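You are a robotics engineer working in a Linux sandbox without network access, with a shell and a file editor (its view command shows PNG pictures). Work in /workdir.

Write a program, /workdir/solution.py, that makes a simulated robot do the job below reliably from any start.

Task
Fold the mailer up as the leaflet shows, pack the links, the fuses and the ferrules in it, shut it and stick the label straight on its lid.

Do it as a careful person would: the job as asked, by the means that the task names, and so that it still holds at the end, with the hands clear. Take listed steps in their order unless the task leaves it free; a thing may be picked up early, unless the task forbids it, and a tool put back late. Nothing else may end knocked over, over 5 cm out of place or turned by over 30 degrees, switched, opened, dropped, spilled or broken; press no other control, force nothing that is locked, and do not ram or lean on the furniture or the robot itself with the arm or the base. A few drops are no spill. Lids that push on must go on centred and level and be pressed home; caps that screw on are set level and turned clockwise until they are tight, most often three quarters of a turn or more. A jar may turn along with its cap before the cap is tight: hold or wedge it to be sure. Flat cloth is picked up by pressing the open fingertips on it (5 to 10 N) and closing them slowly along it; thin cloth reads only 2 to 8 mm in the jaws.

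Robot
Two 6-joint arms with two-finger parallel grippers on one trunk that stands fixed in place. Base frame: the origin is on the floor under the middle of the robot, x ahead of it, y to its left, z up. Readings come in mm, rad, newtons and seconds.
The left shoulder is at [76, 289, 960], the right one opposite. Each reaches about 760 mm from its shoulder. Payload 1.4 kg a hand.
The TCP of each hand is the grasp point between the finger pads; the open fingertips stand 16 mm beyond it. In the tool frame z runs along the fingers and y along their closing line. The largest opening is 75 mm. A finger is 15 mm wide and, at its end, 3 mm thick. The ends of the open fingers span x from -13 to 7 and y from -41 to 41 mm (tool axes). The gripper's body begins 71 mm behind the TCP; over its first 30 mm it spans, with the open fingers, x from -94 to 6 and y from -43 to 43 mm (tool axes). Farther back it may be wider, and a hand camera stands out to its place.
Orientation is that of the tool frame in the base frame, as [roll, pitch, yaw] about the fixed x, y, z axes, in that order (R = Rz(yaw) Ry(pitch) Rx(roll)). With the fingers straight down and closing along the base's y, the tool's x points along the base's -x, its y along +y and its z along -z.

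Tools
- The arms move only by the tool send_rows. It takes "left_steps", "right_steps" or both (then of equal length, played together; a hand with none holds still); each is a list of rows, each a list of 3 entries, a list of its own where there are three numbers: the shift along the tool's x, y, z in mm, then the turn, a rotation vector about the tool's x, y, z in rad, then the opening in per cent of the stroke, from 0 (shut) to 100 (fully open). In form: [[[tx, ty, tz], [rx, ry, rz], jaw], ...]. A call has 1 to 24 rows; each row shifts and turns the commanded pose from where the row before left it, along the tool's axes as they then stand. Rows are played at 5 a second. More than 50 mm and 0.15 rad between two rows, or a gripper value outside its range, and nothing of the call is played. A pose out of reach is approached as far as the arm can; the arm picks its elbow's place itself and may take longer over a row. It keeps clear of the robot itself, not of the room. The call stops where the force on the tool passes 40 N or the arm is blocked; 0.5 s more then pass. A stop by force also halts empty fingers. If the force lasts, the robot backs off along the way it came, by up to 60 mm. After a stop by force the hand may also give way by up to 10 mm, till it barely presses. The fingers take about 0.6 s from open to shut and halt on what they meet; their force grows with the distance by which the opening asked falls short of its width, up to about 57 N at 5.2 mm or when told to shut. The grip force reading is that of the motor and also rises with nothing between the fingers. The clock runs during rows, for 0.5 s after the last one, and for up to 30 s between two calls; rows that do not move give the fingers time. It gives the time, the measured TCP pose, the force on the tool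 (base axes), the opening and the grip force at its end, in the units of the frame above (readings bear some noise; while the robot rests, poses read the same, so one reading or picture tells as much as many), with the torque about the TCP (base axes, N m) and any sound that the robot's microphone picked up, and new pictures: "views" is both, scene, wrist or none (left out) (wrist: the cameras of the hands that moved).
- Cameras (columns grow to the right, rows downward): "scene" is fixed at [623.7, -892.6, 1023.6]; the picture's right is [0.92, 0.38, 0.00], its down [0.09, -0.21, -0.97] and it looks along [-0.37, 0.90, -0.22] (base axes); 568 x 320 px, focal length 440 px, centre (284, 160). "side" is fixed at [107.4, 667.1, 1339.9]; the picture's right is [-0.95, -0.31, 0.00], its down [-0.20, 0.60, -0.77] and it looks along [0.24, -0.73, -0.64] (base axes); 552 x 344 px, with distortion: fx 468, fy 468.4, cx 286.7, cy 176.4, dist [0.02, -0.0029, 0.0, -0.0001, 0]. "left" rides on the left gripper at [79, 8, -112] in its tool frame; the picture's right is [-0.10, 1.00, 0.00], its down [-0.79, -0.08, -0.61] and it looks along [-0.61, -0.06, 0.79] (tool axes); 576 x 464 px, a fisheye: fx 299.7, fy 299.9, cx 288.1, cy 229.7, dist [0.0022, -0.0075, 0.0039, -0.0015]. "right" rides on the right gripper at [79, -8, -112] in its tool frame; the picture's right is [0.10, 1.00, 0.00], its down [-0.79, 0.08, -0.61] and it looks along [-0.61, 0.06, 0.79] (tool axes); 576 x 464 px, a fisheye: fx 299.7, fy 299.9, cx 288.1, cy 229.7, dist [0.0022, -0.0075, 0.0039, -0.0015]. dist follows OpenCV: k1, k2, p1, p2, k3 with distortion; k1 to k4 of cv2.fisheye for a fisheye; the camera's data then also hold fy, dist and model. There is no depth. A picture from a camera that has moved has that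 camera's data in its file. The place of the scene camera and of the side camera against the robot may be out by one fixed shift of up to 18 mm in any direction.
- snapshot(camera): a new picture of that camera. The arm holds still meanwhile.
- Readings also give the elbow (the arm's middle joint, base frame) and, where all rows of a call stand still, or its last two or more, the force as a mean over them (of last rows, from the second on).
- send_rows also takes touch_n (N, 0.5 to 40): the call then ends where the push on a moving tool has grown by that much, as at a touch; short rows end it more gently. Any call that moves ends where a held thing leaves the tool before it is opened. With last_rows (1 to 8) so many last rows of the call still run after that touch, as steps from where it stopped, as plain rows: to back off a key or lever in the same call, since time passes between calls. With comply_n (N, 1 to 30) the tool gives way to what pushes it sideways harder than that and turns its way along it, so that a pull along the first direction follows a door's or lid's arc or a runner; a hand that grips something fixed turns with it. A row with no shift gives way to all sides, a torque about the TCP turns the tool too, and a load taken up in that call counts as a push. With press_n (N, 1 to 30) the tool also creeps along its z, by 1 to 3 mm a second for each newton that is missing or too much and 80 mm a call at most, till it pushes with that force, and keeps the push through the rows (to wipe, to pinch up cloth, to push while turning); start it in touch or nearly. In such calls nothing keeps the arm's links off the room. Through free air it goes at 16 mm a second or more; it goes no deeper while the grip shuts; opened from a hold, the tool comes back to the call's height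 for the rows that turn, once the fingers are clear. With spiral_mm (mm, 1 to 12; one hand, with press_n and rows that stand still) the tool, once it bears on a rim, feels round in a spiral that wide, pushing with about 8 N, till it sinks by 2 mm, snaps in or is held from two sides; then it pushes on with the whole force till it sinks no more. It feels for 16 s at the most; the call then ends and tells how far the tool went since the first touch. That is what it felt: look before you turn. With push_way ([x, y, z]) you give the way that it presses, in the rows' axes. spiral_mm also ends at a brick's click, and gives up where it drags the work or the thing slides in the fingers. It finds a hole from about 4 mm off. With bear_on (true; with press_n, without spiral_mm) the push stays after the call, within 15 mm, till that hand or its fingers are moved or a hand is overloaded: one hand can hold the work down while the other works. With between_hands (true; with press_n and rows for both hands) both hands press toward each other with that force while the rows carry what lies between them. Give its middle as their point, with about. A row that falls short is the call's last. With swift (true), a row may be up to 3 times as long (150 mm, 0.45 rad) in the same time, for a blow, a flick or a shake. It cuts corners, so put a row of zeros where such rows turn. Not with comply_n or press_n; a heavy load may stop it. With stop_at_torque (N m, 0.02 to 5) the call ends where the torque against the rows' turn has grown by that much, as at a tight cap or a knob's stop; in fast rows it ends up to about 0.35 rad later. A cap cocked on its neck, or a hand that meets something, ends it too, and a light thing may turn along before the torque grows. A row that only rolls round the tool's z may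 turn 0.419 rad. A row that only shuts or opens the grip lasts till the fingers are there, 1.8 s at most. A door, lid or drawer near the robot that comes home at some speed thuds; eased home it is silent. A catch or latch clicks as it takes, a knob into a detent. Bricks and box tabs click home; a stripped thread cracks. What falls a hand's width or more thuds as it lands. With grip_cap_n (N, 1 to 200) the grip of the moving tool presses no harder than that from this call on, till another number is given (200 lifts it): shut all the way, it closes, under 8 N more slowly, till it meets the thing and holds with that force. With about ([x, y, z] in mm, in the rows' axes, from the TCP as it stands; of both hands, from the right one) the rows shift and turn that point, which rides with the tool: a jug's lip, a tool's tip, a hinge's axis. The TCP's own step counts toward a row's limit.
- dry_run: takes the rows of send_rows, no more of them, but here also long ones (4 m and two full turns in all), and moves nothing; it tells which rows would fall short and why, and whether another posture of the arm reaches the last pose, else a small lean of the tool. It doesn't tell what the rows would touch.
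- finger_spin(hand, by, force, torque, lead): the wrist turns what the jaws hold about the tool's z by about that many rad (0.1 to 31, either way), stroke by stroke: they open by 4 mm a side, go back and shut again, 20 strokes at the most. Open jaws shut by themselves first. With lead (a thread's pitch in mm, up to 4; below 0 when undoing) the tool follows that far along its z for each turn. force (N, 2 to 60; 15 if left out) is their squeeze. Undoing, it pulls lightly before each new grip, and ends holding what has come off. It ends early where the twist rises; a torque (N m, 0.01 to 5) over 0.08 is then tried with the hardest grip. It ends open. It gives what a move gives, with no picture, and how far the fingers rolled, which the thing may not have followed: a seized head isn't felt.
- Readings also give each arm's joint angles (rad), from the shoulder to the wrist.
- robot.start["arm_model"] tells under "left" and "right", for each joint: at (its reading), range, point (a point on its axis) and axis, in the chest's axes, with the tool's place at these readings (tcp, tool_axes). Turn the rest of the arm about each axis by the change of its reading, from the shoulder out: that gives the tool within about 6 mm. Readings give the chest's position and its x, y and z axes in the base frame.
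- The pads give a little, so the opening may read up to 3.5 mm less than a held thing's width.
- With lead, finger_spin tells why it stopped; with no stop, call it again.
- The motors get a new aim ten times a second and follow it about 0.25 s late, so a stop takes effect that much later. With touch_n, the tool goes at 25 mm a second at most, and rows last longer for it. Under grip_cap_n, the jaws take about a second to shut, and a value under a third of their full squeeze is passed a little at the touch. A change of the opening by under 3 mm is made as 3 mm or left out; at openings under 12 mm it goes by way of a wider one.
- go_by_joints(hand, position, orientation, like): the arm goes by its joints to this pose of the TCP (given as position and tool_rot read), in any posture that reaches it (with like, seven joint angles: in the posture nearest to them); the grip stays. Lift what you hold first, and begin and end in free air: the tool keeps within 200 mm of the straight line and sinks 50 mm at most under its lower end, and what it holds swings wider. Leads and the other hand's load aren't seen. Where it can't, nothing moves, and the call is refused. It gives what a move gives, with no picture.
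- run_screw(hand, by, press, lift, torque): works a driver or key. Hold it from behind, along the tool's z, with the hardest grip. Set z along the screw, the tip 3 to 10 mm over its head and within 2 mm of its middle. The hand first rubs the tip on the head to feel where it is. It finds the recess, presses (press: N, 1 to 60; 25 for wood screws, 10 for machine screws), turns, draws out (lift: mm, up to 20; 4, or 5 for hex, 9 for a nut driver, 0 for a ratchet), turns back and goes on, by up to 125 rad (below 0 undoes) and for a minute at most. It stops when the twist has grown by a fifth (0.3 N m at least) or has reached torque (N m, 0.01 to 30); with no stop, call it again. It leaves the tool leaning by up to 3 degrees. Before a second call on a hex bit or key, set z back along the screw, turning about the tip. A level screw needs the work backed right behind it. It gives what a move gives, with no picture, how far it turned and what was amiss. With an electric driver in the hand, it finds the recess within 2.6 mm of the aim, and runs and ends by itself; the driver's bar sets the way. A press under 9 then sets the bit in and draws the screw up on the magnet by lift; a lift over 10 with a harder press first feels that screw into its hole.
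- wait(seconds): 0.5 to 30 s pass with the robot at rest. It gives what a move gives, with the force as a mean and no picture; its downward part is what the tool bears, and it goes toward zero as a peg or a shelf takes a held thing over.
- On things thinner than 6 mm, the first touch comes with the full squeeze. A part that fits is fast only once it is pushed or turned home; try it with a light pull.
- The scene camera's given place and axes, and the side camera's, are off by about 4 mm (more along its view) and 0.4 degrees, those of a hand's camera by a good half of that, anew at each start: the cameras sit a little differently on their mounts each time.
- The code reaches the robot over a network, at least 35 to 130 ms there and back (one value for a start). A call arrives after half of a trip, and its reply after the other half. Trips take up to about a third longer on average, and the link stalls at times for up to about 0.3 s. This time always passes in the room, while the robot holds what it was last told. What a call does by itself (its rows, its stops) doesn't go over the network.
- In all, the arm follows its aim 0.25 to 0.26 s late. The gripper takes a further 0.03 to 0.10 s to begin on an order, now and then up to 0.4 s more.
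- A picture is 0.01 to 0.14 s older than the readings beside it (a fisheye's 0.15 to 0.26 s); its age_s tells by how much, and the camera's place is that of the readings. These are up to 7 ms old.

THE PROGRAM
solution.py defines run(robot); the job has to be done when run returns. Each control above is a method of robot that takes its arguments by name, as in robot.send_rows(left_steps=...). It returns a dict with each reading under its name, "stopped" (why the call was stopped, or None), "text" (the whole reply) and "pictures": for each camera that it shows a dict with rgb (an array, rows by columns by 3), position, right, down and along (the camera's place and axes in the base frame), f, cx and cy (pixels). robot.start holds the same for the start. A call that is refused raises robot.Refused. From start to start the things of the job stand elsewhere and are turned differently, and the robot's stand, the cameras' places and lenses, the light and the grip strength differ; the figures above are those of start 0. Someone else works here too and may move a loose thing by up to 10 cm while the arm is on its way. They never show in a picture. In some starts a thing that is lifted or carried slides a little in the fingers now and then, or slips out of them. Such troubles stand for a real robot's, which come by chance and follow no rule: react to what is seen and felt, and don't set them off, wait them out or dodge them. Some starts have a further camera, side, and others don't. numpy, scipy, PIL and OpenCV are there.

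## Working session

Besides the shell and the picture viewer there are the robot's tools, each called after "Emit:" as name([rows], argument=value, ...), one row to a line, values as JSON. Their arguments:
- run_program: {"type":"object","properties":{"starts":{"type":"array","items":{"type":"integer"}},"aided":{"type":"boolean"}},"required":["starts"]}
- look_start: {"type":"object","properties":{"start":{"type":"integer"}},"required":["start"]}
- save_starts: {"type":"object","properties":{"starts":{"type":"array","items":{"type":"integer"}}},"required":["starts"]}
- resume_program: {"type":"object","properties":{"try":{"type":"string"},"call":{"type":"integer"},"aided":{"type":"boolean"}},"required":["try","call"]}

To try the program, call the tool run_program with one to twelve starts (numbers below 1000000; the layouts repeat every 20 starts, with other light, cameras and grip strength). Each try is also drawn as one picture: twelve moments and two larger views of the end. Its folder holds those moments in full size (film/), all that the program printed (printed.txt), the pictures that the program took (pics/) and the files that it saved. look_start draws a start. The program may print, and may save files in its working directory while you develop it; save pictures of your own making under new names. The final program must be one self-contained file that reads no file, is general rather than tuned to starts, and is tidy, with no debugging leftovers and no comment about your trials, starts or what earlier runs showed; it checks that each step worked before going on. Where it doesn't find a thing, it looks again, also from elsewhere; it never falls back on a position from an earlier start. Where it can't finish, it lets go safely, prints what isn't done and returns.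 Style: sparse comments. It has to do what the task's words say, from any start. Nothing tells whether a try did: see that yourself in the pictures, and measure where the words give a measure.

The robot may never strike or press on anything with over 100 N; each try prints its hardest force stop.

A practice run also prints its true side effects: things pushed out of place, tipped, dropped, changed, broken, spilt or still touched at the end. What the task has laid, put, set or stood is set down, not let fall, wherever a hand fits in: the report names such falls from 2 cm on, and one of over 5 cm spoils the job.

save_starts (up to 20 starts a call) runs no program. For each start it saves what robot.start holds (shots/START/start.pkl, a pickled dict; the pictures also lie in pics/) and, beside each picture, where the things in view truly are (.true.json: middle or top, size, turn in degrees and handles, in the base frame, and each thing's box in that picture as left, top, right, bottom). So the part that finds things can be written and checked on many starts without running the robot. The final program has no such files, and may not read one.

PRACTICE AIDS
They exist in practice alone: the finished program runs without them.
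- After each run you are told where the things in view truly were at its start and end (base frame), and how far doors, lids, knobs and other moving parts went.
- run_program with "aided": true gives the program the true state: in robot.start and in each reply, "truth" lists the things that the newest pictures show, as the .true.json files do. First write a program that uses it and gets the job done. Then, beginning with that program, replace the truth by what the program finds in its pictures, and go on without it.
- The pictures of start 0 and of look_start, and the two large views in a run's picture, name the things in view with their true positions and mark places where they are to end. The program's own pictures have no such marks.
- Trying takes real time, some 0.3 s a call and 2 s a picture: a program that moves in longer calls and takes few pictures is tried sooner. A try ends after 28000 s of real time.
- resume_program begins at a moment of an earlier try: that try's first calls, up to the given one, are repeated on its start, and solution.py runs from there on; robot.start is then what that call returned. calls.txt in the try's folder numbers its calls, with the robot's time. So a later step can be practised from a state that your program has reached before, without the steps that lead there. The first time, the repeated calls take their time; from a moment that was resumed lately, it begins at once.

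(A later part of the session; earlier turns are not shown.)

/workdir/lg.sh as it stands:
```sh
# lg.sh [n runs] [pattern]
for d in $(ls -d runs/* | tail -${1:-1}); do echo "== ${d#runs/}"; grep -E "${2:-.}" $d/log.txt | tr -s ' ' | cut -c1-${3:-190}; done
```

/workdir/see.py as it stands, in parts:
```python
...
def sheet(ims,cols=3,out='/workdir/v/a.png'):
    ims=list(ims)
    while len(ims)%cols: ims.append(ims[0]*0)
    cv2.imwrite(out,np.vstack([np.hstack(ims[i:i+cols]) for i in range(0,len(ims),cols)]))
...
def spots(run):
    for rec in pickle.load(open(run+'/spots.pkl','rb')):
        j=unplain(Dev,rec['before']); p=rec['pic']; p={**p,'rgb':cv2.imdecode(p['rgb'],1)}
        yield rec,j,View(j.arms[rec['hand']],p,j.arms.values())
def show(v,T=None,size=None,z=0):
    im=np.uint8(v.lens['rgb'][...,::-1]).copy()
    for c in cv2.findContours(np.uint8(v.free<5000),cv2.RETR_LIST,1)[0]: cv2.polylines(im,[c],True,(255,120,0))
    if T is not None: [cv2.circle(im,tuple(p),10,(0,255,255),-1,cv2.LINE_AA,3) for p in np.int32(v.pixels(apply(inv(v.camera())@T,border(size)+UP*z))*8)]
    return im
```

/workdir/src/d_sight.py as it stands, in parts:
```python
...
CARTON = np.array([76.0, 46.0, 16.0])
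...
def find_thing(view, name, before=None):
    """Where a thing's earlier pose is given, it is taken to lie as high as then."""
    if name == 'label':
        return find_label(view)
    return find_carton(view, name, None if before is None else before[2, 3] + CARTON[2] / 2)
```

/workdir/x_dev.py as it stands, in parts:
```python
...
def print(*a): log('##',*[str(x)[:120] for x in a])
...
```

Emit:
run_program(starts=[28,22,29,37], aided=true)

```text
start 28: the program ran to its end; ended at 650 s after 402 calls; force stops 1, the hardest at 40 N; side effects: none; picture: runs/112_start28/film.png
truly, at the start (base frame, mm): mailer middle [301.0, 21.0, 721.0], turned -89.0 degrees; links middle [514.0, -378.0, 737.0], turned -96.0 degrees; mailer inside top [305.0, 21.0, 723.0], turned -89.0 degrees; fuses middle [436.0, -370.0, 737.0], turned -96.0 degrees; ferrules middle [358.0, -362.0, 737.0], turned -96.0 degrees; label middle [445.0, 427.0, 795.0], turned -92.0 degrees; mailer back wall middle [388.0, 22.0, 721.0], turned to -0.0 degrees (shut 90.0, open 0.0); mailer left back ear middle [385.0, 125.0, 721.0], turned to 0.0 degrees (shut 90.0, open 0.0); mailer left outer wall middle [299.0, 140.0, 721.0], turned to -0.0 degrees (shut 90.0, open 0.0); mailer left wall top middle [298.0, 179.0, 721.0], turned to -0.0 degrees (shut 90.0, open 0.0); mailer front wall middle [214.0, 19.0, 721.0], turned to -0.0 degrees (shut 90.0, open 0.0); mailer left front ear middle [214.0, 122.0, 721.0], turned to -0.0 degrees (shut 90.0, open 0.0); mailer lid middle [473.0, 24.0, 721.0], turned to -0.0 degrees (shut 90.0, open 0.0); mailer left lid wing middle [471.0, 122.0, 721.0], turned to 0.0 degrees (shut 90.0, open 0.0); mailer left inner wall middle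 [298.0, 217.0, 721.0], turned to -0.0 degrees (shut 90.0, open 0.0); mailer right back ear middle [388.0, -80.0, 721.0], turned to 0.0 degrees (shut 90.0, open 0.0)
truly, at the end (base frame, mm): mailer middle [373.0, -12.0, 721.0], turned -91.0 degrees; links middle [514.0, -378.0, 737.0], turned -96.0 degrees; mailer inside top [377.0, -12.0, 723.0], turned -91.0 degrees; fuses middle [436.0, -370.0, 737.0], turned -96.0 degrees; ferrules middle [358.0, -362.0, 737.0], turned -96.0 degrees; label middle [445.0, 427.0, 795.0], turned -92.0 degrees; spares board middle [437.0, -362.0, 724.0], turned 174.0 degrees; mailer left lid wing middle [427.0, 85.0, 842.0], turned to 0.0 degrees (shut 90.0, open 0.0); mailer left wall top middle [374.0, 68.0, 792.0], turned to 94.5 degrees (shut 90.0, open 0.0); mailer left outer wall middle [374.0, 71.0, 757.0], turned to 89.6 degrees (shut 90.0, open 0.0); mailer left front ear middle [346.0, 68.0, 755.0], turned to 89.5 degrees (shut 90.0, open 0.0); mailer left inner wall middle [374.0, 64.0, 757.0], turned to 84.9 degrees (shut 90.0, open 0.0); mailer left back ear middle [403.0, 67.0, 756.0], turned to 89.5 degrees (shut 90.0, open 0.0); mailer lid middle [425.0, -13.0, 842.0], turned to -0.2 degrees (shut 90.0, open 0.0); mailer tuck flap middle [427.0, -13.0, 924.0], turned to -1.2 degrees (shut 90.0, open 0.0); mailer front wall middle [322.0, -11.0, 757.0], turned to 90.6 degrees (shut 90.0, open 0.0)
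truly, parts that move: mailer back wall turns from 90 (shut) to 0 (open) degrees: -0 at the start, -0.7 to 152.9 on the way, 89.6 at the end; mailer left back ear turns from 90 (shut) to 0 (open) degrees: 0 at the start, -45.3 to 160.6 on the way, 89.5 at the end; mailer left outer wall turns from 90 (shut) to 0 (open) degrees: -0 at the start, -0 to 90.4 on the way, 89.6 at the end; mailer left wall top turns from 90 (shut) to 0 (open) degrees: -0 at the start, -0.7 to 94.7 on the way, 94.5 at the end; mailer front wall turns from 90 (shut) to 0 (open) degrees: -0 at the start, -0 to 151.4 on the way, 90.6 at the end; mailer left front ear turns from 90 (shut) to 0 (open) degrees: -0 at the start, -38 to 172 on the way, 89.5 at the end; mailer lid turns from 90 (shut) to 0 (open) degrees: -0 at the start, -10.3 to 7.5 on the way, -0.2 at the end; mailer left lid wing turns from 90 (shut) to 0 (open) degrees: 0 at the start, 0 to 0 on the way, 0 at the end

start 22: the program ran to its end; ended at 871 s after 482 calls; force stops 1, the hardest at 47 N; side effects: mb box right side is still touched; picture: runs/112_start22/film.png
truly, at the start (base frame, mm): mailer middle [270.0, -45.0, 721.0], turned -112.0 degrees; links middle [463.0, -273.0, 737.0], turned 3.0 degrees; mailer inside top [273.0, -46.0, 723.0], turned -112.0 degrees; fuses middle [467.0, -351.0, 737.0], turned 3.0 degrees; ferrules middle [470.0, -429.0, 737.0], turned 3.0 degrees; label middle [396.0, 298.0, 795.0], turned -91.0 degrees; mailer front wall middle [189.0, -13.0, 721.0], turned to 0.0 degrees (shut 90.0, open 0.0); mailer left outer wall middle [314.0, 66.0, 721.0], turned to -0.0 degrees (shut 90.0, open 0.0); mailer left front ear middle [228.0, 82.0, 721.0], turned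 to -0.0 degrees (shut 90.0, open 0.0); mailer back wall middle [351.0, -77.0, 721.0], turned to -0.0 degrees (shut 90.0, open 0.0); mailer left back ear middle [387.0, 19.0, 721.0], turned to 0.0 degrees (shut 90.0, open 0.0); mailer left wall top middle [328.0, 102.0, 721.0], turned to -0.0 degrees (shut 90.0, open 0.0); mailer right outer wall middle [226.0, -156.0, 721.0], turned to -0.0 degrees (shut 90.0, open 0.0); mailer right front ear middle [152.0, -109.0, 721.0], turned to -0.0 degrees (shut 90.0, open 0.0); mailer left inner wall middle [342.0, 137.0, 721.0], turned to -0.0 degrees (shut 90.0, open 0.0); mailer right back ear middle [311.0, -172.0, 721.0], turned to 0.0 degrees (shut 90.0, open 0.0)
truly, at the end (base frame, mm): mailer middle [289.0, 306.0, 721.0], turned -53.0 degrees; links middle [300.0, 309.0, 731.0], turned 39.0 degrees; mailer inside top [292.0, 309.0, 723.0], turned -53.0 degrees; fuses middle [299.0, 310.0, 747.0], turned 39.0 degrees; ferrules middle [300.0, 311.0, 763.0], turned 39.0 degrees; label middle [389.0, 355.0, 795.0], turned -116.0 degrees; mailer right front ear middle [314.0, 225.0, 755.0], turned to 90.0 degrees (shut 90.0, open 0.0); mailer right outer wall middle [339.0, 240.0, 757.0], turned to 89.7 degrees (shut 90.0, open 0.0); mailer right inner wall middle [335.0, 245.0, 758.0], turned to 88.6 degrees (shut 90.0, open 0.0); mailer right wall top middle [337.0, 242.0, 792.0], turned to 90.8 degrees (shut 90.0, open 0.0); mailer left lid wing middle [267.0, 380.0, 842.0], turned to 89.0 degrees (shut 90.0, open 0.0); mailer right back ear middle [360.0, 260.0, 756.0], turned to 90.0 degrees (shut 90.0, open 0.0); mailer left wall top middle [241.0, 371.0, 792.0], turned to 92.6 degrees (shut 90.0, open 0.0);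 mailer front wall middle [248.0, 276.0, 757.0], turned to 90.4 degrees (shut 90.0, open 0.0); mailer right lid wing middle [379.0, 255.0, 842.0], turned to 25.6 degrees (shut 90.0, open 0.0); mailer tuck flap middle [312.0, 324.0, 912.0], turned to 52.0 degrees (shut 90.0, open 0.0)
truly, parts that move: mailer front wall turns from 90 (shut) to 0 (open) degrees: 0 at the start, 0 to 150.9 on the way, 90.4 at the end; mailer left outer wall turns from 90 (shut) to 0 (open) degrees: -0 at the start, -0 to 90.4 on the way, 89.6 at the end; mailer left front ear turns from 90 (shut) to 0 (open) degrees: -0 at the start, -36.2 to 172 on the way, 90 at the end; mailer back wall turns from 90 (shut) to 0 (open) degrees: -0 at the start, -0.4 to 154.8 on the way, 89.4 at the end; mailer left back ear turns from 90 (shut) to 0 (open) degrees: 0 at the start, -51.6 to 159 on the way, 89.5 at the end; mailer left wall top turns from 90 (shut) to 0 (open) degrees: -0 at the start, -0.8 to 94.1 on the way, 92.6 at the end; mailer right outer wall turns from 90 (shut) to 0 (open) degrees: -0 at the start, -1.8 to 90.4 on the way, 89.7 at the end; mailer right front ear turns from 90 (shut) to 0 (open) degrees: -0 at the start, -36.2 to 167.3 on the way, 90 at the end

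start 29: the program ran to its end; ended at 596 s after 376 calls; force stops 0; side effects: none; picture: runs/112_start29/film.png
truly, at the start (base frame, mm): mailer middle [366.0, -40.0, 721.0], turned -69.0 degrees; links middle [618.0, -279.0, 737.0], turned -8.0 degrees; mailer inside top [370.0, -39.0, 723.0], turned -69.0 degrees; fuses middle [607.0, -356.0, 737.0], turned -8.0 degrees; ferrules middle [595.0, -434.0, 737.0], turned -8.0 degrees; label middle [498.0, 264.0, 795.0], turned -92.0 degrees; mailer left front ear middle [249.0, 24.0, 721.0], turned to -0.0 degrees (shut 90.0, open 0.0); mailer left outer wall middle [323.0, 70.0, 721.0], turned to -0.0 degrees (shut 90.0, open 0.0); mailer left wall top middle [309.0, 107.0, 721.0], turned to 0.0 degrees (shut 90.0, open 0.0); mailer left inner wall middle [295.0, 142.0, 721.0], turned to 0.0 degrees (shut 90.0, open 0.0); mailer front wall middle [285.0, -72.0, 721.0], turned to 0.0 degrees (shut 90.0, open 0.0); mailer left back ear middle [409.0, 86.0, 721.0], turned to 0.0 degrees (shut 90.0, open 0.0); mailer right front ear middle [324.0, -167.0, 721.0], turned to -0.0 degrees (shut 90.0, open 0.0); mailer back wall middle [447.0, -9.0, 721.0], turned to 0.0 degrees (shut 90.0, open 0.0); mailer right wall top middle [423.0, -188.0, 721.0], turned to -0.0 degrees (shut 90.0, open 0.0); mailer right inner wall middle [437.0, -223.0, 721.0], turned to -0.0 degrees (shut 90.0, open 0.0)
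truly, at the end (base frame, mm): mailer middle [386.0, -1.0, 721.0], turned -92.0 degrees; links middle [618.0, -279.0, 737.0], turned -8.0 degrees; mailer inside top [390.0, -1.0, 723.0], turned -92.0 degrees; fuses middle [607.0, -356.0, 737.0], turned -8.0 degrees; ferrules middle [595.0, -434.0, 737.0], turned -8.0 degrees; label middle [498.0, 264.0, 795.0], turned -92.0 degrees; spares board middle [599.0, -355.0, 724.0], turned -98.0 degrees; mailer left lid wing middle [441.0, 96.0, 842.0], turned to 0.0 degrees (shut 90.0, open 0.0); mailer left wall top middle [388.0, 79.0, 792.0], turned to 94.2 degrees (shut 90.0, open 0.0); mailer left outer wall middle [388.0, 83.0, 757.0], turned to 89.6 degrees (shut 90.0, open 0.0); mailer left front ear middle [360.0, 80.0, 755.0], turned to 89.5 degrees (shut 90.0, open 0.0); mailer left inner wall middle [388.0, 76.0, 757.0], turned to 85.2 degrees (shut 90.0, open 0.0); mailer left back ear middle [417.0, 79.0, 756.0], turned to 89.5 degrees (shut 90.0, open 0.0); mailer tuck flap middle [438.0, -2.0, 924.0], turned to -0.0 degrees (shut 90.0, open 0.0); mailer lid middle [438.0, -2.0, 842.0], turned to 0.7 degrees (shut 90.0, open 0.0); label feeder middle [543.0, 262.0, 757.0], turned -92.0 degrees
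truly, parts that move: mailer left front ear turns from 90 (shut) to 0 (open) degrees: -0 at the start, -31.2 to 166.7 on the way, 89.5 at the end; mailer left outer wall turns from 90 (shut) to 0 (open) degrees: -0 at the start, -0 to 90.4 on the way, 89.6 at the end; mailer left wall top turns from 90 (shut) to 0 (open) degrees: 0 at the start, -0.7 to 94.2 on the way, 94.2 at the end; mailer left inner wall turns from 90 (shut) to 0 (open) degrees: 0 at the start, 0 to 124.8 on the way, 85.2 at the end; mailer front wall turns from 90 (shut) to 0 (open) degrees: 0 at the start, 0 to 149.6 on the way, 90.7 at the end; mailer left back ear turns from 90 (shut) to 0 (open) degrees: 0 at the start, -55 to 154.8 on the way, 89.5 at the end; mailer right front ear turns from 90 (shut) to 0 (open) degrees: -0 at the start, -31.2 to 172 on the way, 89.5 at the end; mailer back wall turns from 90 (shut) to 0 (open) degrees: 0 at the start, -0.5 to 156.2 on the way, 89.4 at the end

start 37: the program ran to its end; ended at 636 s after 384 calls; force stops 0; side effects: none; picture: runs/112_start37/film.png
truly, at the start (base frame, mm): mailer middle [381.0, 100.0, 721.0], turned -63.0 degrees; links middle [594.0, -335.0, 737.0], turned -93.0 degrees; mailer inside top [385.0, 102.0, 723.0], turned -63.0 degrees; fuses middle [517.0, -331.0, 737.0], turned -93.0 degrees; ferrules middle [439.0, -327.0, 737.0], turned -93.0 degrees; label middle [446.0, 469.0, 795.0], turned -91.0 degrees; mailer left front ear middle [258.0, 152.0, 721.0], turned to -0.0 degrees (shut 90.0, open 0.0); mailer left outer wall middle [326.0, 205.0, 721.0], turned to -0.0 degrees (shut 90.0, open 0.0); mailer front wall middle [304.0, 60.0, 721.0], turned to 0.0 degrees (shut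 90.0, open 0.0); mailer left wall top middle [309.0, 240.0, 721.0], turned to -0.0 degrees (shut 90.0, open 0.0); mailer left inner wall middle [291.0, 274.0, 721.0], turned to -0.0 degrees (shut 90.0, open 0.0); mailer left back ear middle [410.0, 230.0, 721.0], turned to 0.0 degrees (shut 90.0, open 0.0); mailer back wall middle [459.0, 140.0, 721.0], turned to -0.0 degrees (shut 90.0, open 0.0); mailer right front ear middle [352.0, -31.0, 721.0], turned to -0.0 degrees (shut 90.0, open 0.0); mailer right outer wall middle [436.0, -6.0, 721.0], turned to -0.0 degrees (shut 90.0, open 0.0); spares board middle [517.0, -323.0, 724.0], turned 177.0 degrees
truly, at the end (base frame, mm): mailer middle [378.0, 1.0, 721.0], turned -90.0 degrees; links middle [594.0, -335.0, 737.0], turned -93.0 degrees; mailer inside top [382.0, 1.0, 723.0], turned -90.0 degrees; fuses middle [517.0, -331.0, 737.0], turned -93.0 degrees; ferrules middle [439.0, -327.0, 737.0], turned -93.0 degrees; label middle [446.0, 469.0, 795.0], turned -91.0 degrees; mailer left lid wing middle [430.0, 100.0, 842.0], turned to 0.0 degrees (shut 90.0, open 0.0); spares board middle [517.0, -323.0, 724.0], turned 177.0 degrees; mailer left wall top middle [378.0, 82.0, 792.0], turned to 94.4 degrees (shut 90.0, open 0.0); mailer left outer wall middle [378.0, 85.0, 757.0], turned to 89.6 degrees (shut 90.0, open 0.0); mailer left front ear middle [349.0, 81.0, 756.0], turned to 89.5 degrees (shut 90.0, open 0.0); mailer left inner wall middle [378.0, 78.0, 757.0], turned to 85.0 degrees (shut 90.0, open 0.0); mailer left back ear middle [407.0, 82.0, 756.0], turned to 89.5 degrees (shut 90.0, open 0.0); mailer tuck flap middle [430.0, 2.0, 924.0], turned to 0.6 degrees (shut 90.0, open 0.0); mailer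 lid middle [431.0, 2.0, 842.0], turned to 0.6 degrees (shut 90.0, open 0.0); mailer front wall middle [327.0, 1.0, 757.0], turned to 89.6 degrees (shut 90.0, open 0.0)
truly, parts that move: mailer left front ear turns from 90 (shut) to 0 (open) degrees: -0 at the start, -41 to 172 on the way, 89.5 at the end; mailer left outer wall turns from 90 (shut) to 0 (open) degrees: -0 at the start, -0 to 90.4 on the way, 89.6 at the end; mailer front wall turns from 90 (shut) to 0 (open) degrees: 0 at the start, 0 to 152.2 on the way, 89.6 at the end; mailer left wall top turns from 90 (shut) to 0 (open) degrees: -0 at the start, -0.7 to 94.4 on the way, 94.4 at the end; mailer left inner wall turns from 90 (shut) to 0 (open) degrees: -0 at the start, -0 to 124.4 on the way, 85 at the end; mailer left back ear turns from 90 (shut) to 0 (open) degrees: 0 at the start, -53.4 to 161.8 on the way, 89.5 at the end; mailer back wall turns from 90 (shut) to 0 (open) degrees: -0 at the start, -1.3 to 155.6 on the way, 89.4 at the end; mailer right front ear turns from 90 (shut) to 0 (open) degrees: -0 at the start, -41 to 172 on the way, 89.5 at the end
```

```bash
cd /workdir && cat > lq.sh <<'E'
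# lq.sh N: condensed logs
./lg.sh ${1:-1} | grep -vE "look \| e-?[0-9],-?[0-9],-?[012]( FIT0.2[0-9])?$|^[0-9]+ (lies_inside|grip_front_wall|slide|roll_side|withdraw|drag|grip_lid) |the held thing left|heard: click" | sed -E 's/ t=[0-9]+//; s/ FIT0.2[0-9]//' | tr '\n' ';' | sed 's/==/\n==/g; s/; */;/g'
E
chmod +x lq.sh; ./lq.sh 4
```

```text
== 112_start22;12 surveyed box270,-45,-22,0 gauge -4,-1,0,0,0,0 li0,-3 fu-1,-2 fe0,-3 la1,0;20 look box303,-30,2,0 | e2,0,0;24 look box308,-33,7,0 | e1,0,-1;29 crease_walls l;42 look LbackE=23 | e1,1,0 LbackE+2(25);59 look front=27 LbackE=44 | e-1,1,0 front+1(36)? LbackE+1(10);71 look back=26 LbackE=28 | e4,0,0 back+0(100) LbackE-2(19);72 raise_back_wall l;83 look back=91 LbackE=-19 RbackE=-24 Rwing=-4 | e1,-3,0 back-1(74)? LbackE+1(18) RbackE+1(14);92 look box369,-34,1,0 links@104,-244,16,-2,0 fuses@101,-321,16,-3,0 ferrules@98,-399,16,-3,0 | e0,-2,-1;96 look box379,-33,0,0 | e-1,-2,0;101 raise_front_wall l;118 look front=89 back=87 LfrontE=-16 RfrontE=-16 | e1,-2,0 front-1(103)? LfrontE+1(16) RfrontE+1(16);128 look box379,-13,0,0 links@104,-263,16,-3,0 | e0,-2,0;131 fold_ear r 1 True;138 look back=77 RbackE=92 | e0,-2,-1 RbackE-3(14);139 fold_ear r -1 False;145 look RfrontE=100 | e2,-2,-1 RfrontE-4(7);146 trim_back_wall r;151 look back=90 | e0,-2,-1 back-0(140);157 look back=86 | e1,-2,-1 back-1(131);159 stand_side r;167 look box377,-10,0,0 Rinner=23 | e1,-2,0 Rinner+0(31);173 look Router=87 Rtop=10 Rinner=45 | e1,-1,0 Router-2(42) Rinner+0(19);178 latch_side r;185 look back=89 RfrontE=90 RbackE=89 Router=90 Rtop=94 Rinner=85 | e2,-2,0;197 look box383,-102,1,0 | e-1,-2,-1;200 fold_ear l 1 False;207 look LbackE=95 | e0,-2,0 LbackE-1(10);208 fold_ear l -1 False;214 look LfrontE=172 | e0,-2,0 LfrontE-76(4)?;216 stand_side l;224 look LfrontE=102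 Linner=25 | e0,-2,-1 Linner-3(27);230 look Louter=64 Ltop=9 Linner=46 | e0,-2,-1 Louter+21(53)? Linner-0(19);233 latch_side l;249 look box384,-106,0,0 LfrontE=90 LbackE=90 Louter=90 Ltop=94 Linner=85 | e0,-2,0;253 look box389,2,0,0 | e0,-1,0;261 pack r links;264 spot links -7,-4,0,-1 ;266 spot links -8,15,0,0 ;268 spot links -7,-3,0,0 ;270 spot links -7,-4,0,0 ;272 spot links -12,-5,0,-1 ;277 look links@5,0,90,0,1 | e0,0,0;285 look links@9,-4,10,1,0 | e0,0,0;290 pack r fuses;293 spot fuses -4,-6,0,-1 ;295 spot fuses -16,-7,0,0 ;297 spot fuses -7,-6,0,-1 ;299 spot fuses -10,-5,0,-1 ;301 spot fuses -10,-9,0,0 ;307 look fuses@0,-1,88,0,2 | e0,-1,0;315 look fuses@8,-2,26,1,0 | e0,-1,0;320 pack r ferrules;323 spot ferrules -5,-7,0,0 ;325 spot ferrules -10,-7,0,0 ;331 look ferrules@-5,1,85,0,2 | e0,-1,0;339 look ferrules@7,-2,42,1,0 | e1,-1,0;347 fold_tuck r;354 look box386,5,-4,0 tuck=61 Lwing=7 | e2,-2,-1 tuck+0(15);355 fold_wing r;362 look box377,14,-13,0 Lwing=16 Rwing=33 | e-1,-2,-1 Lwing-14 Rwing-1(40);## Trying again: the mailer was moved;367 look Lwing=9 | e0,-2,-1 lid+111(6)? tuck+4(5)? Lwing-5(6) Rwing-25(1);373 look | e0,-2,-1 lid+110 Lwing-5 Rwing-26;379 look box389,-5,1,0 fuses@-5,16,26,-13,0 | e-1,-2,-2 FIT0.19 lid+110 Lwing-5 Rwing-25;386 look | e1,-2,0 FIT0.16 Rwing-25;! 388 stopped in row 5 (left hand): the force on the tool passed its limit at 47 N (the readings are from after the ;## Trying again: stopped in row 5 (left hand): the force on the tool passed its limit at 47 N (the readings are from after the stop);the;392 look | e0,-2,-1 lid+106(52)? tuck+44(1)? Lwing-3(6) Rwing+53(2);397 look | e0,-1,-1 lid+105 tuck+44 Rwing+52;400 fold_wing l;407 look Lwing=85 | e-3,-1,0 FIT0.11 lid+107 Lwing-2(1) Rwing+51;414 look Lwing=90 | e-3,0,0 FIT0.10 lid+107 Lwing-10(2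) Rwing+50;421 look | e-3,0,0 FIT0.10 lid+108 Lwing-9(1) Rwing+49;## Trying again: the left lid wing stands at 80 degrees;427 look box385,-28,2,0 links@9,2,10,0,0 fuses@9,4,26,0,0 ferrules@9,4,42,0,0 | e-1,-3,0 lid+92(52)? tuck+54(2) Lwing-3(0) Rwing+54(1);433 look | e0,-2,0 lid+91 tuck+54 Rwing+54;439 look box388,0,0,0 | e-1,-2,0 lid+91 Rwing+54;443 shut_lid r;446 look box405,79,15,0 links@9,-1,10,1,0 fuses@8,0,26,1,0 ferrules@9,0,42,0,0 | e0,-3,0 Rwing+54;## Trying again: the mailer was moved;451 look | e-1,-2,0 lid+90(35)? tuck+26(2)? Lwing-7(1) Rwing+60(0);452 shut_lid r;455 look box407,138,32,0 Rwing=54 | e-1,0,0 Lwing-9 Rwing+39;## Trying again: the mailer was moved;460 look box394,138,26,0 lid=11 Rwing=32 | e2,-2,-1 lid+78(46)? tuck+27(7)? Lwing-71(1) Rwing+69(1);461 shut_lid r;464 look lid=1 | e-2,2,0 lid+89 Lwing-70 Rwing+70;472 look box338,241,37,0 tuck=52 Rwing=26 Rtop=92 Rinner=88 links@10,-4,10,2,0 ferrules@12,-1,42,1,0 label@109,60,74,-153,0 | e1,0,-1 lid+89(44) tuck+37(35) Lwing-72 Rwing+76;## Trying again: the mailer was moved;477 look | e0,1,-1 lid+92(39)? tuck+35(16)? Lwing-73(0) Rwing+79(2);478 shut_lid r;481 look box289,306,37,0 fuses@10,-3,26,2,0 | e48,-64,-1 FIT-0.51 tuck+35 Lwing-73 Rwing+79;482 TROUBLE lost sight of the mailer;
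== 112_start28;12 surveyed box301,21,1,0 gauge 3,3,0,0,0,1 li-1,2 fu0,2 fe0,1 la0,0;20 look box305,0,6,0 | e0,2,0;25 crease_walls l;38 look LbackE=22 | e0,2,1 LbackE+0(18);55 look front=28 LbackE=44 | e0,4,0 front-1(33)? LbackE-1(12);67 look back=27 LbackE=25 | e1,5,0 back-1(91) LbackE-1(12);68 raise_back_wall l;79 look back=90 LbackE=-15 RbackE=-21 Rwing=-5 | e2,1,1 back-1(75)? LbackE-0(26) RbackE+2(20) Rwing+5;88 look box366,-8,0,0 | e0,5,0;92 look box370,-8,-1,0 | e1,5,0;97 raise_front_wall l;113 look front=89 back=86 LfrontE=-17 RfrontE=-17 | e3,5,0 front-2(103)? LfrontE+2(14) RfrontE+1(17);122 fold_ear r 1 True;129 look box374,-7,-1,0 back=72 RbackE=92 | e1,7,0 RbackE-1(12);130 fold_ear r -1 False;136 look RfrontE=102 | e2,6,1 RfrontE-3(7);137 trim_back_wall r;142 look back=90 | e2,6,1 back-0(143);148 look back=86 | e1,7,1 back-0(118);150 stand_side r;158 look Rinner=25 | e1,5,1 Rinner-1(32);164 look Router=86 Rtop=10 Rinner=49 | e1,4,1 Router-0(43) Rinner-1(13);171 latch_side r;178 look back=89 RfrontE=90 RbackE=89 Router=90 Rtop=94 Rinner=85 | e1,5,0;189 fold_ear l 1 False;196 look LbackE=96 | e1,6,1 LbackE-2(10);197 fold_ear l -1 False;203 look LfrontE=69 | e2,5,1 LfrontE-1(6);## Trying again: the left front ear stands at 68 degrees;! 206 stopped in row 2 (right hand): the force on the tool passed its limit at 40 N (the readings are from after the;## While backing away: stopped in row 2 (right hand): the force on the tool passed its limit at 40 N (the readings are from after the stop);th;210 look box367,-29,-3,0 | e1,5,1 LfrontE-3(17) LbackE-4(17)? Louter+2(62)? Linner-3(50);220 look box372,-11,-2,0 | e2,6,1;223 fold_ear l 1 False;223 fold_ear l -1 False;229 look LfrontE=103 | e1,4,1 LfrontE-1(1);231 stand_side l;239 look Linner=25 | e2,6,0 Linner-3(27);245 look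 Louter=68 Ltop=9 Linner=47 | e2,6,0 Louter+19(53)? Linner-1(17);250 latch_side l;260 look LfrontE=90 LbackE=90 Louter=90 Ltop=95 Linner=85 | e0,7,1;264 look box375,-11,-1,0 | e1,5,1;272 pack r links;275 spot links 3,10,-9,1 ;277 spot links 22,10,-9,2 ;279 spot links 2,-3,0,2 ;281 spot links 2,-2,0,1 ;283 spot links 20,-8,0,2 ;285 spot links 2,-2,0,2 ;287 spot links 2,-3,0,1 ;289 spot links 19,-8,0,2 ;291 spot links 2,0,0,2 ;293 spot links 2,-2,0,2 ;295 spot links 19,-8,0,2 ;297 spot links 2,1,0,2 ;## Trying again: could not get to the links;! 299 right hand (row 6: joint 4 at its end (1 is at the shoulder);short by 11.0 mm and 0.017 rad);307 pack r links;310 spot links 2,-2,0,2 ;312 spot links 20,-9,0,2 ;314 spot links 2,1,0,2 ;316 spot links 2,-2,0,2 ;318 spot links 19,-11,0,2 ;320 spot links 2,0,0,2 ;322 spot links 1,-1,0,1 ;324 spot links 20,-8,0,2 ;326 spot links 2,0,0,2 ;328 spot links 2,-1,0,1 ;330 spot links -243,216,0,11 ;332 spot links 2,1,0,2 ;## Trying again: could not get to the links;! 334 right hand (row 6: joint 4 at its end (1 is at the shoulder);short by 11.0 mm and 0.017 rad);342 pack r links;345 spot links 2,-1,0,2 ;347 spot links 20,-9,0,2 ;349 spot links 3,2,0,2 ;351 spot links 3,-1,0,2 ;353 spot links 20,-6,0,2 ;355 spot links 3,4,0,2 ;357 spot links 2,-1,0,1 ;359 spot links 20,-7,0,2 ;361 spot links 3,1,0,2 ;363 spot links 1,-1,0,1 ;365 spot links 21,-6,0,2 ;367 spot links 3,1,0,2 ;## Trying again: could not get to the links;! 369 right hand (row 6: joint 4 at its end (1 is at the shoulder);short by 13.0 mm and 0.017 rad);377 pack r links;380 spot links 2,-1,0,1 ;382 spot links 21,-6,0,2 ;384 spot links 2,1,0,3 ;386 spot links 2,0,0,1 ;388 spot links 20,-9,0,2 ;390 spot links 2,1,0,2 ;392 spot links 1,0,0,2 ;394 spot links 21,-5,0,2 ;396 spot links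 2,1,0,2 ;398 spot links 2,0,0,2 ;400 spot links -243,218,0,11 ;402 spot links 3,2,0,2 ;402 TROUBLE could not get to the links;
== 112_start29;12 surveyed box366,-40,21,0 gauge 3,1,0,0,0,1 li-1,-2 fu-4,0 fe-3,0 la1,0;20 look box365,-67,10,0 | e0,1,0;24 look box362,-68,8,0 | e0,1,1;29 crease_walls l;42 look LbackE=23 | e1,0,0 LbackE+1(24);59 look box363,-71,8,0 front=27 LbackE=44 | e-1,2,0 front+0(37)? LbackE-1(12);71 look back=28 LbackE=24 | e1,0,0 back+1(67) LbackE-0(15);72 raise_back_wall l;83 look back=102 LbackE=-28 RbackE=-28 Rwing=-4 | e2,0,0 back-10(70)? LbackE+1(13) RbackE+1(17);92 look box371,-73,0,0 | e0,1,1;97 raise_front_wall l;113 look front=88 back=89 LfrontE=-14 RfrontE=-14 | e3,1,0 front-2(78)? LfrontE+2(8) RfrontE+1(13);122 fold_ear r 1 True;129 look box376,-73,1,0 back=77 RbackE=94 | e0,2,0 RbackE-1(16);130 fold_ear r -1 False;136 look RfrontE=103 | e1,2,0 RfrontE-4(3);137 trim_back_wall r;142 look back=90 | e2,3,0 back-0(142);148 look back=82 | e1,3,0 back-0(138);154 look back=87 | e2,3,0 back-0(152);156 stand_side r;164 look Rinner=26 | e0,1,0 Rinner-1(34);170 look Router=89 Rtop=9 Rinner=46 | e-1,1,0 Router-2(33) Rinner+1(13);175 latch_side r;182 look RfrontE=90 RbackE=89 Rtop=94 Rinner=85 | e1,2,0;194 look box369,-138,-1,1 | e0,1,0;197 fold_ear l 1 False;204 look LbackE=92 | e-1,0,1 LbackE-2(11);205 fold_ear l -1 False;211 look LfrontE=99 | e1,0,0 LfrontE-8(6);213 stand_side l;221 look Linner=25 | e0,1,-1 LfrontE-5 Linner-3(27);227 look Louter=87 Ltop=10 Linner=47 | e0,1,-1 Louter-1(55) Linner-0(23);232 latch_side l;! 233 the left forearm leant on something, up to 11 N;! 234 the left forearm leant on something, up to 9 N;238 look box368,-141,-1,0 back=89 LfrontE=90 Louter=90 Ltop=94 Linner=85 | e1,1,0;242 look box386,-1,-2,0 | e-1,0,0;250 pack r links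;253 spot links -5,2,0,0 ;255 spot links -3,18,0,1 ;257 spot links -6,0,0,0 ;259 spot links -5,0,0,0 ;261 spot links -3,20,0,1 ;263 spot links 6,20,-9,0 ;265 spot links -4,1,0,0 ;268 spot links 10,20,-9,0 ;271 spot links -5,1,0,-1 ;274 spot links -3,1,0,0 ;## Trying again: could not get to the links;283 pack r links;286 spot links 8,20,-9,0 ;289 spot links -5,1,0,1 ;292 spot links 9,21,-9,0 ;295 spot links -4,1,0,1 ;298 spot links -3,1,0,0 ;300 spot links -4,18,0,1 ;302 spot links -7,0,0,1 ;304 spot links 8,20,-9,0 ;307 spot links -9,1,0,0 ;## Trying again: could not get to the links;317 pack r links;320 spot links 8,21,-9,1 ;323 spot links -5,1,0,0 ;326 spot links 8,21,-9,0 ;329 spot links -6,1,0,1 ;332 spot links -4,2,0,0 ;334 spot links -5,19,0,1 ;336 spot links -8,1,0,1 ;338 spot links -4,1,0,0 ;340 spot links -5,18,0,1 ;342 spot links -7,1,0,0 ;## Trying again: could not get to the links;351 pack r links;354 spot links -5,2,0,0 ;356 spot links -5,20,0,1 ;358 spot links -7,1,0,0 ;360 spot links -4,2,0,1 ;362 spot links -4,20,0,1 ;364 spot links -7,5,0,0 ;366 spot links -5,1,0,0 ;368 spot links -4,21,0,1 ;370 spot links -4,22,0,0 ;372 spot links -4,1,0,0 ;375 spot links 9,22,-9,0 ;376 TROUBLE could not get to the links;
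== 112_start37;12 surveyed box381,100,27,0 gauge 3,1,0,0,0,1 li-2,-1 fu-3,1 fe-3,1 la3,3;20 look box367,8,10,0 | e-2,2,0;24 look box363,-1,8,0 | e-1,1,0;29 crease_walls l;42 look LbackE=22 | e-2,2,0 LbackE+1(27);59 look box366,-2,8,0 front=28 LbackE=44 | e-2,2,0 front+1(38)? LbackE+0(10);71 look back=28 LbackE=24 | e1,1,0 back-0(92) LbackE+0(11);72 raise_back_wall l;83 look box357,-1,11,0 back=156 LbackE=-25 RbackE=-26 | e0,1,0 back-63(79)? LbackE+0(17) RbackE+0(11);92 look box373,-4,0,0 | e-1,2,0;97 raise_front_wall l;100 look box372,1,1,0 | e-1,0,0;113 look front=90 back=87 LfrontE=-19 RfrontE=-19 | e0,1,0 front-2(94)? LfrontE+2(13) RfrontE+1(12);122 fold_ear r 1 True;129 look box375,2,2,0 back=79 RbackE=97 | e-1,1,-1 RbackE-1(15);130 fold_ear r -1 False;136 look RfrontE=103 | e-1,1,0 RfrontE-4(5);137 trim_back_wall r;142 look back=88 | e-1,1,0 back-1(149);144 stand_side r;152 look Rinner=26 | e-1,0,0 Rinner-1(33);158 look Router=85 Rtop=10 Rinner=50 | e-2,-1,0 Router-0(44) Rinner-1(13);163 latch_side r;169 look RfrontE=90 RbackE=89 Router=90 Rtop=94 Rinner=85 | e0,1,0;180 fold_ear l 1 False;187 look LbackE=162 | e-2,0,0 LbackE-67(10)?;188 fold_ear l -1 False;194 look LfrontE=172 LbackE=96 | e-1,-1,0 LfrontE-85(3)?;196 stand_side l;204 look LfrontE=103 Linner=27 | e-2,-1,0 Linner-2(29);210 look Louter=61 Ltop=11 Linner=55 | e-3,0,-1 LfrontE-15 Louter+21(36)? Linner-0(15);215 latch_side l;226 look box379,0,0,0 LfrontE=90 LbackE=90 Louter=90 Ltop=94 Linner=85 | e-3,0,0;234 pack r links;237 spot links -5,-11,0,-1 ;239 spot links -323,226,0,0 ;241 spot links -3,3,-9,-2 ;243 spot links -4,-12,0,2 ;245 spot links -341,228,0,2 ;247 spot links -3,4,-9,-2 ;249 spot links False ;252 spot links False ;254 spot links -4,-1,0,1 ;256 spot links -5,-10,0,-1 ;258 spot links -307,204,0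,0 ;260 spot links -5,-10,0,0 ;262 spot links -5,0,-9,-4 ;## Trying again: could not get to the links;271 pack r links;274 spot links 16,0,-9,2 ;277 spot links -4,-12,0,0 ;280 spot links -4,-1,-9,-1 ;282 spot links 15,0,-9,1 ;284 spot links False ;286 spot links False ;288 spot links -2,-3,0,1 ;290 spot links -5,-10,0,-1 ;292 spot links -313,250,0,6 ;294 spot links 17,2,-9,1 ;296 spot links -5,-12,0,0 ;299 spot links False ;302 spot links False ;304 spot links -3,-2,0,1 ;## Trying again: could not get to the links;313 pack r links;316 spot links -6,-11,0,0 ;318 spot links -307,224,0,6 ;320 spot links 15,2,-9,0 ;322 spot links -5,-13,0,0 ;325 spot links -6,-10,0,-1 ;327 spot links -314,251,0,5 ;329 spot links False ;331 spot links False ;333 spot links -4,-2,0,1 ;335 spot links -6,-11,0,-1 ;337 spot links -310,221,0,5 ;339 spot links 16,3,-9,1 ;341 spot links -4,-12,0,0 ;## Trying again: could not get to the links;351 pack r links;354 spot links -7,-10,0,-1 ;356 spot links -310,223,0,6 ;358 spot links False ;360 spot links False ;362 spot links -4,-1,0,1 ;364 spot links -6,-11,0,-1 ;366 spot links -310,208,0,1 ;368 spot links 16,2,-9,0 ;370 spot links -1,-1,-9,-1 ;373 spot links False ;376 spot links False ;378 spot links -3,-2,0,1 ;380 spot links -5,-11,0,-1 ;382 spot links -311,227,0,6 ;384 spot links -5,-9,0,0 ;384 TROUBLE could not get to the links;
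```

```bash
cd /workdir && cat > t.py <<'E'
from see import *
ims=[]
for run,ks in (('112_start28',(0,1,2)),('112_start29',(1,5,0)),('112_start37',(0,1,2))):
    S=list(spots('runs/'+run))
    for k in ks:
        rec,j,v=S[k]; pl,sc=find_thing(v,rec['name']); print(round(sc,2),end=' ')
        ims.append(show(v,pl,CARTON[:2],8)[:330])
sheet(ims)
E
sed -i 's/cv2.polylines(im,\[np.int32(v.pixels(apply(inv(v.camera())@T,border(size)+UP\*z))\*8)\],True,(0,255,255),1,cv2.LINE_AA,3)/[cv2.circle(im,tuple(p),10,(0,255,255),-1,cv2.LINE_AA,3) for p in np.int32(v.pixels(apply(inv(v.camera())@T,border(size)+UP*z))*8)]/' see.py; ./r t.py
```

```text
0.93 0.94 0.98 0.73 0.96 0.98 0.79 0.96 0.75 
```

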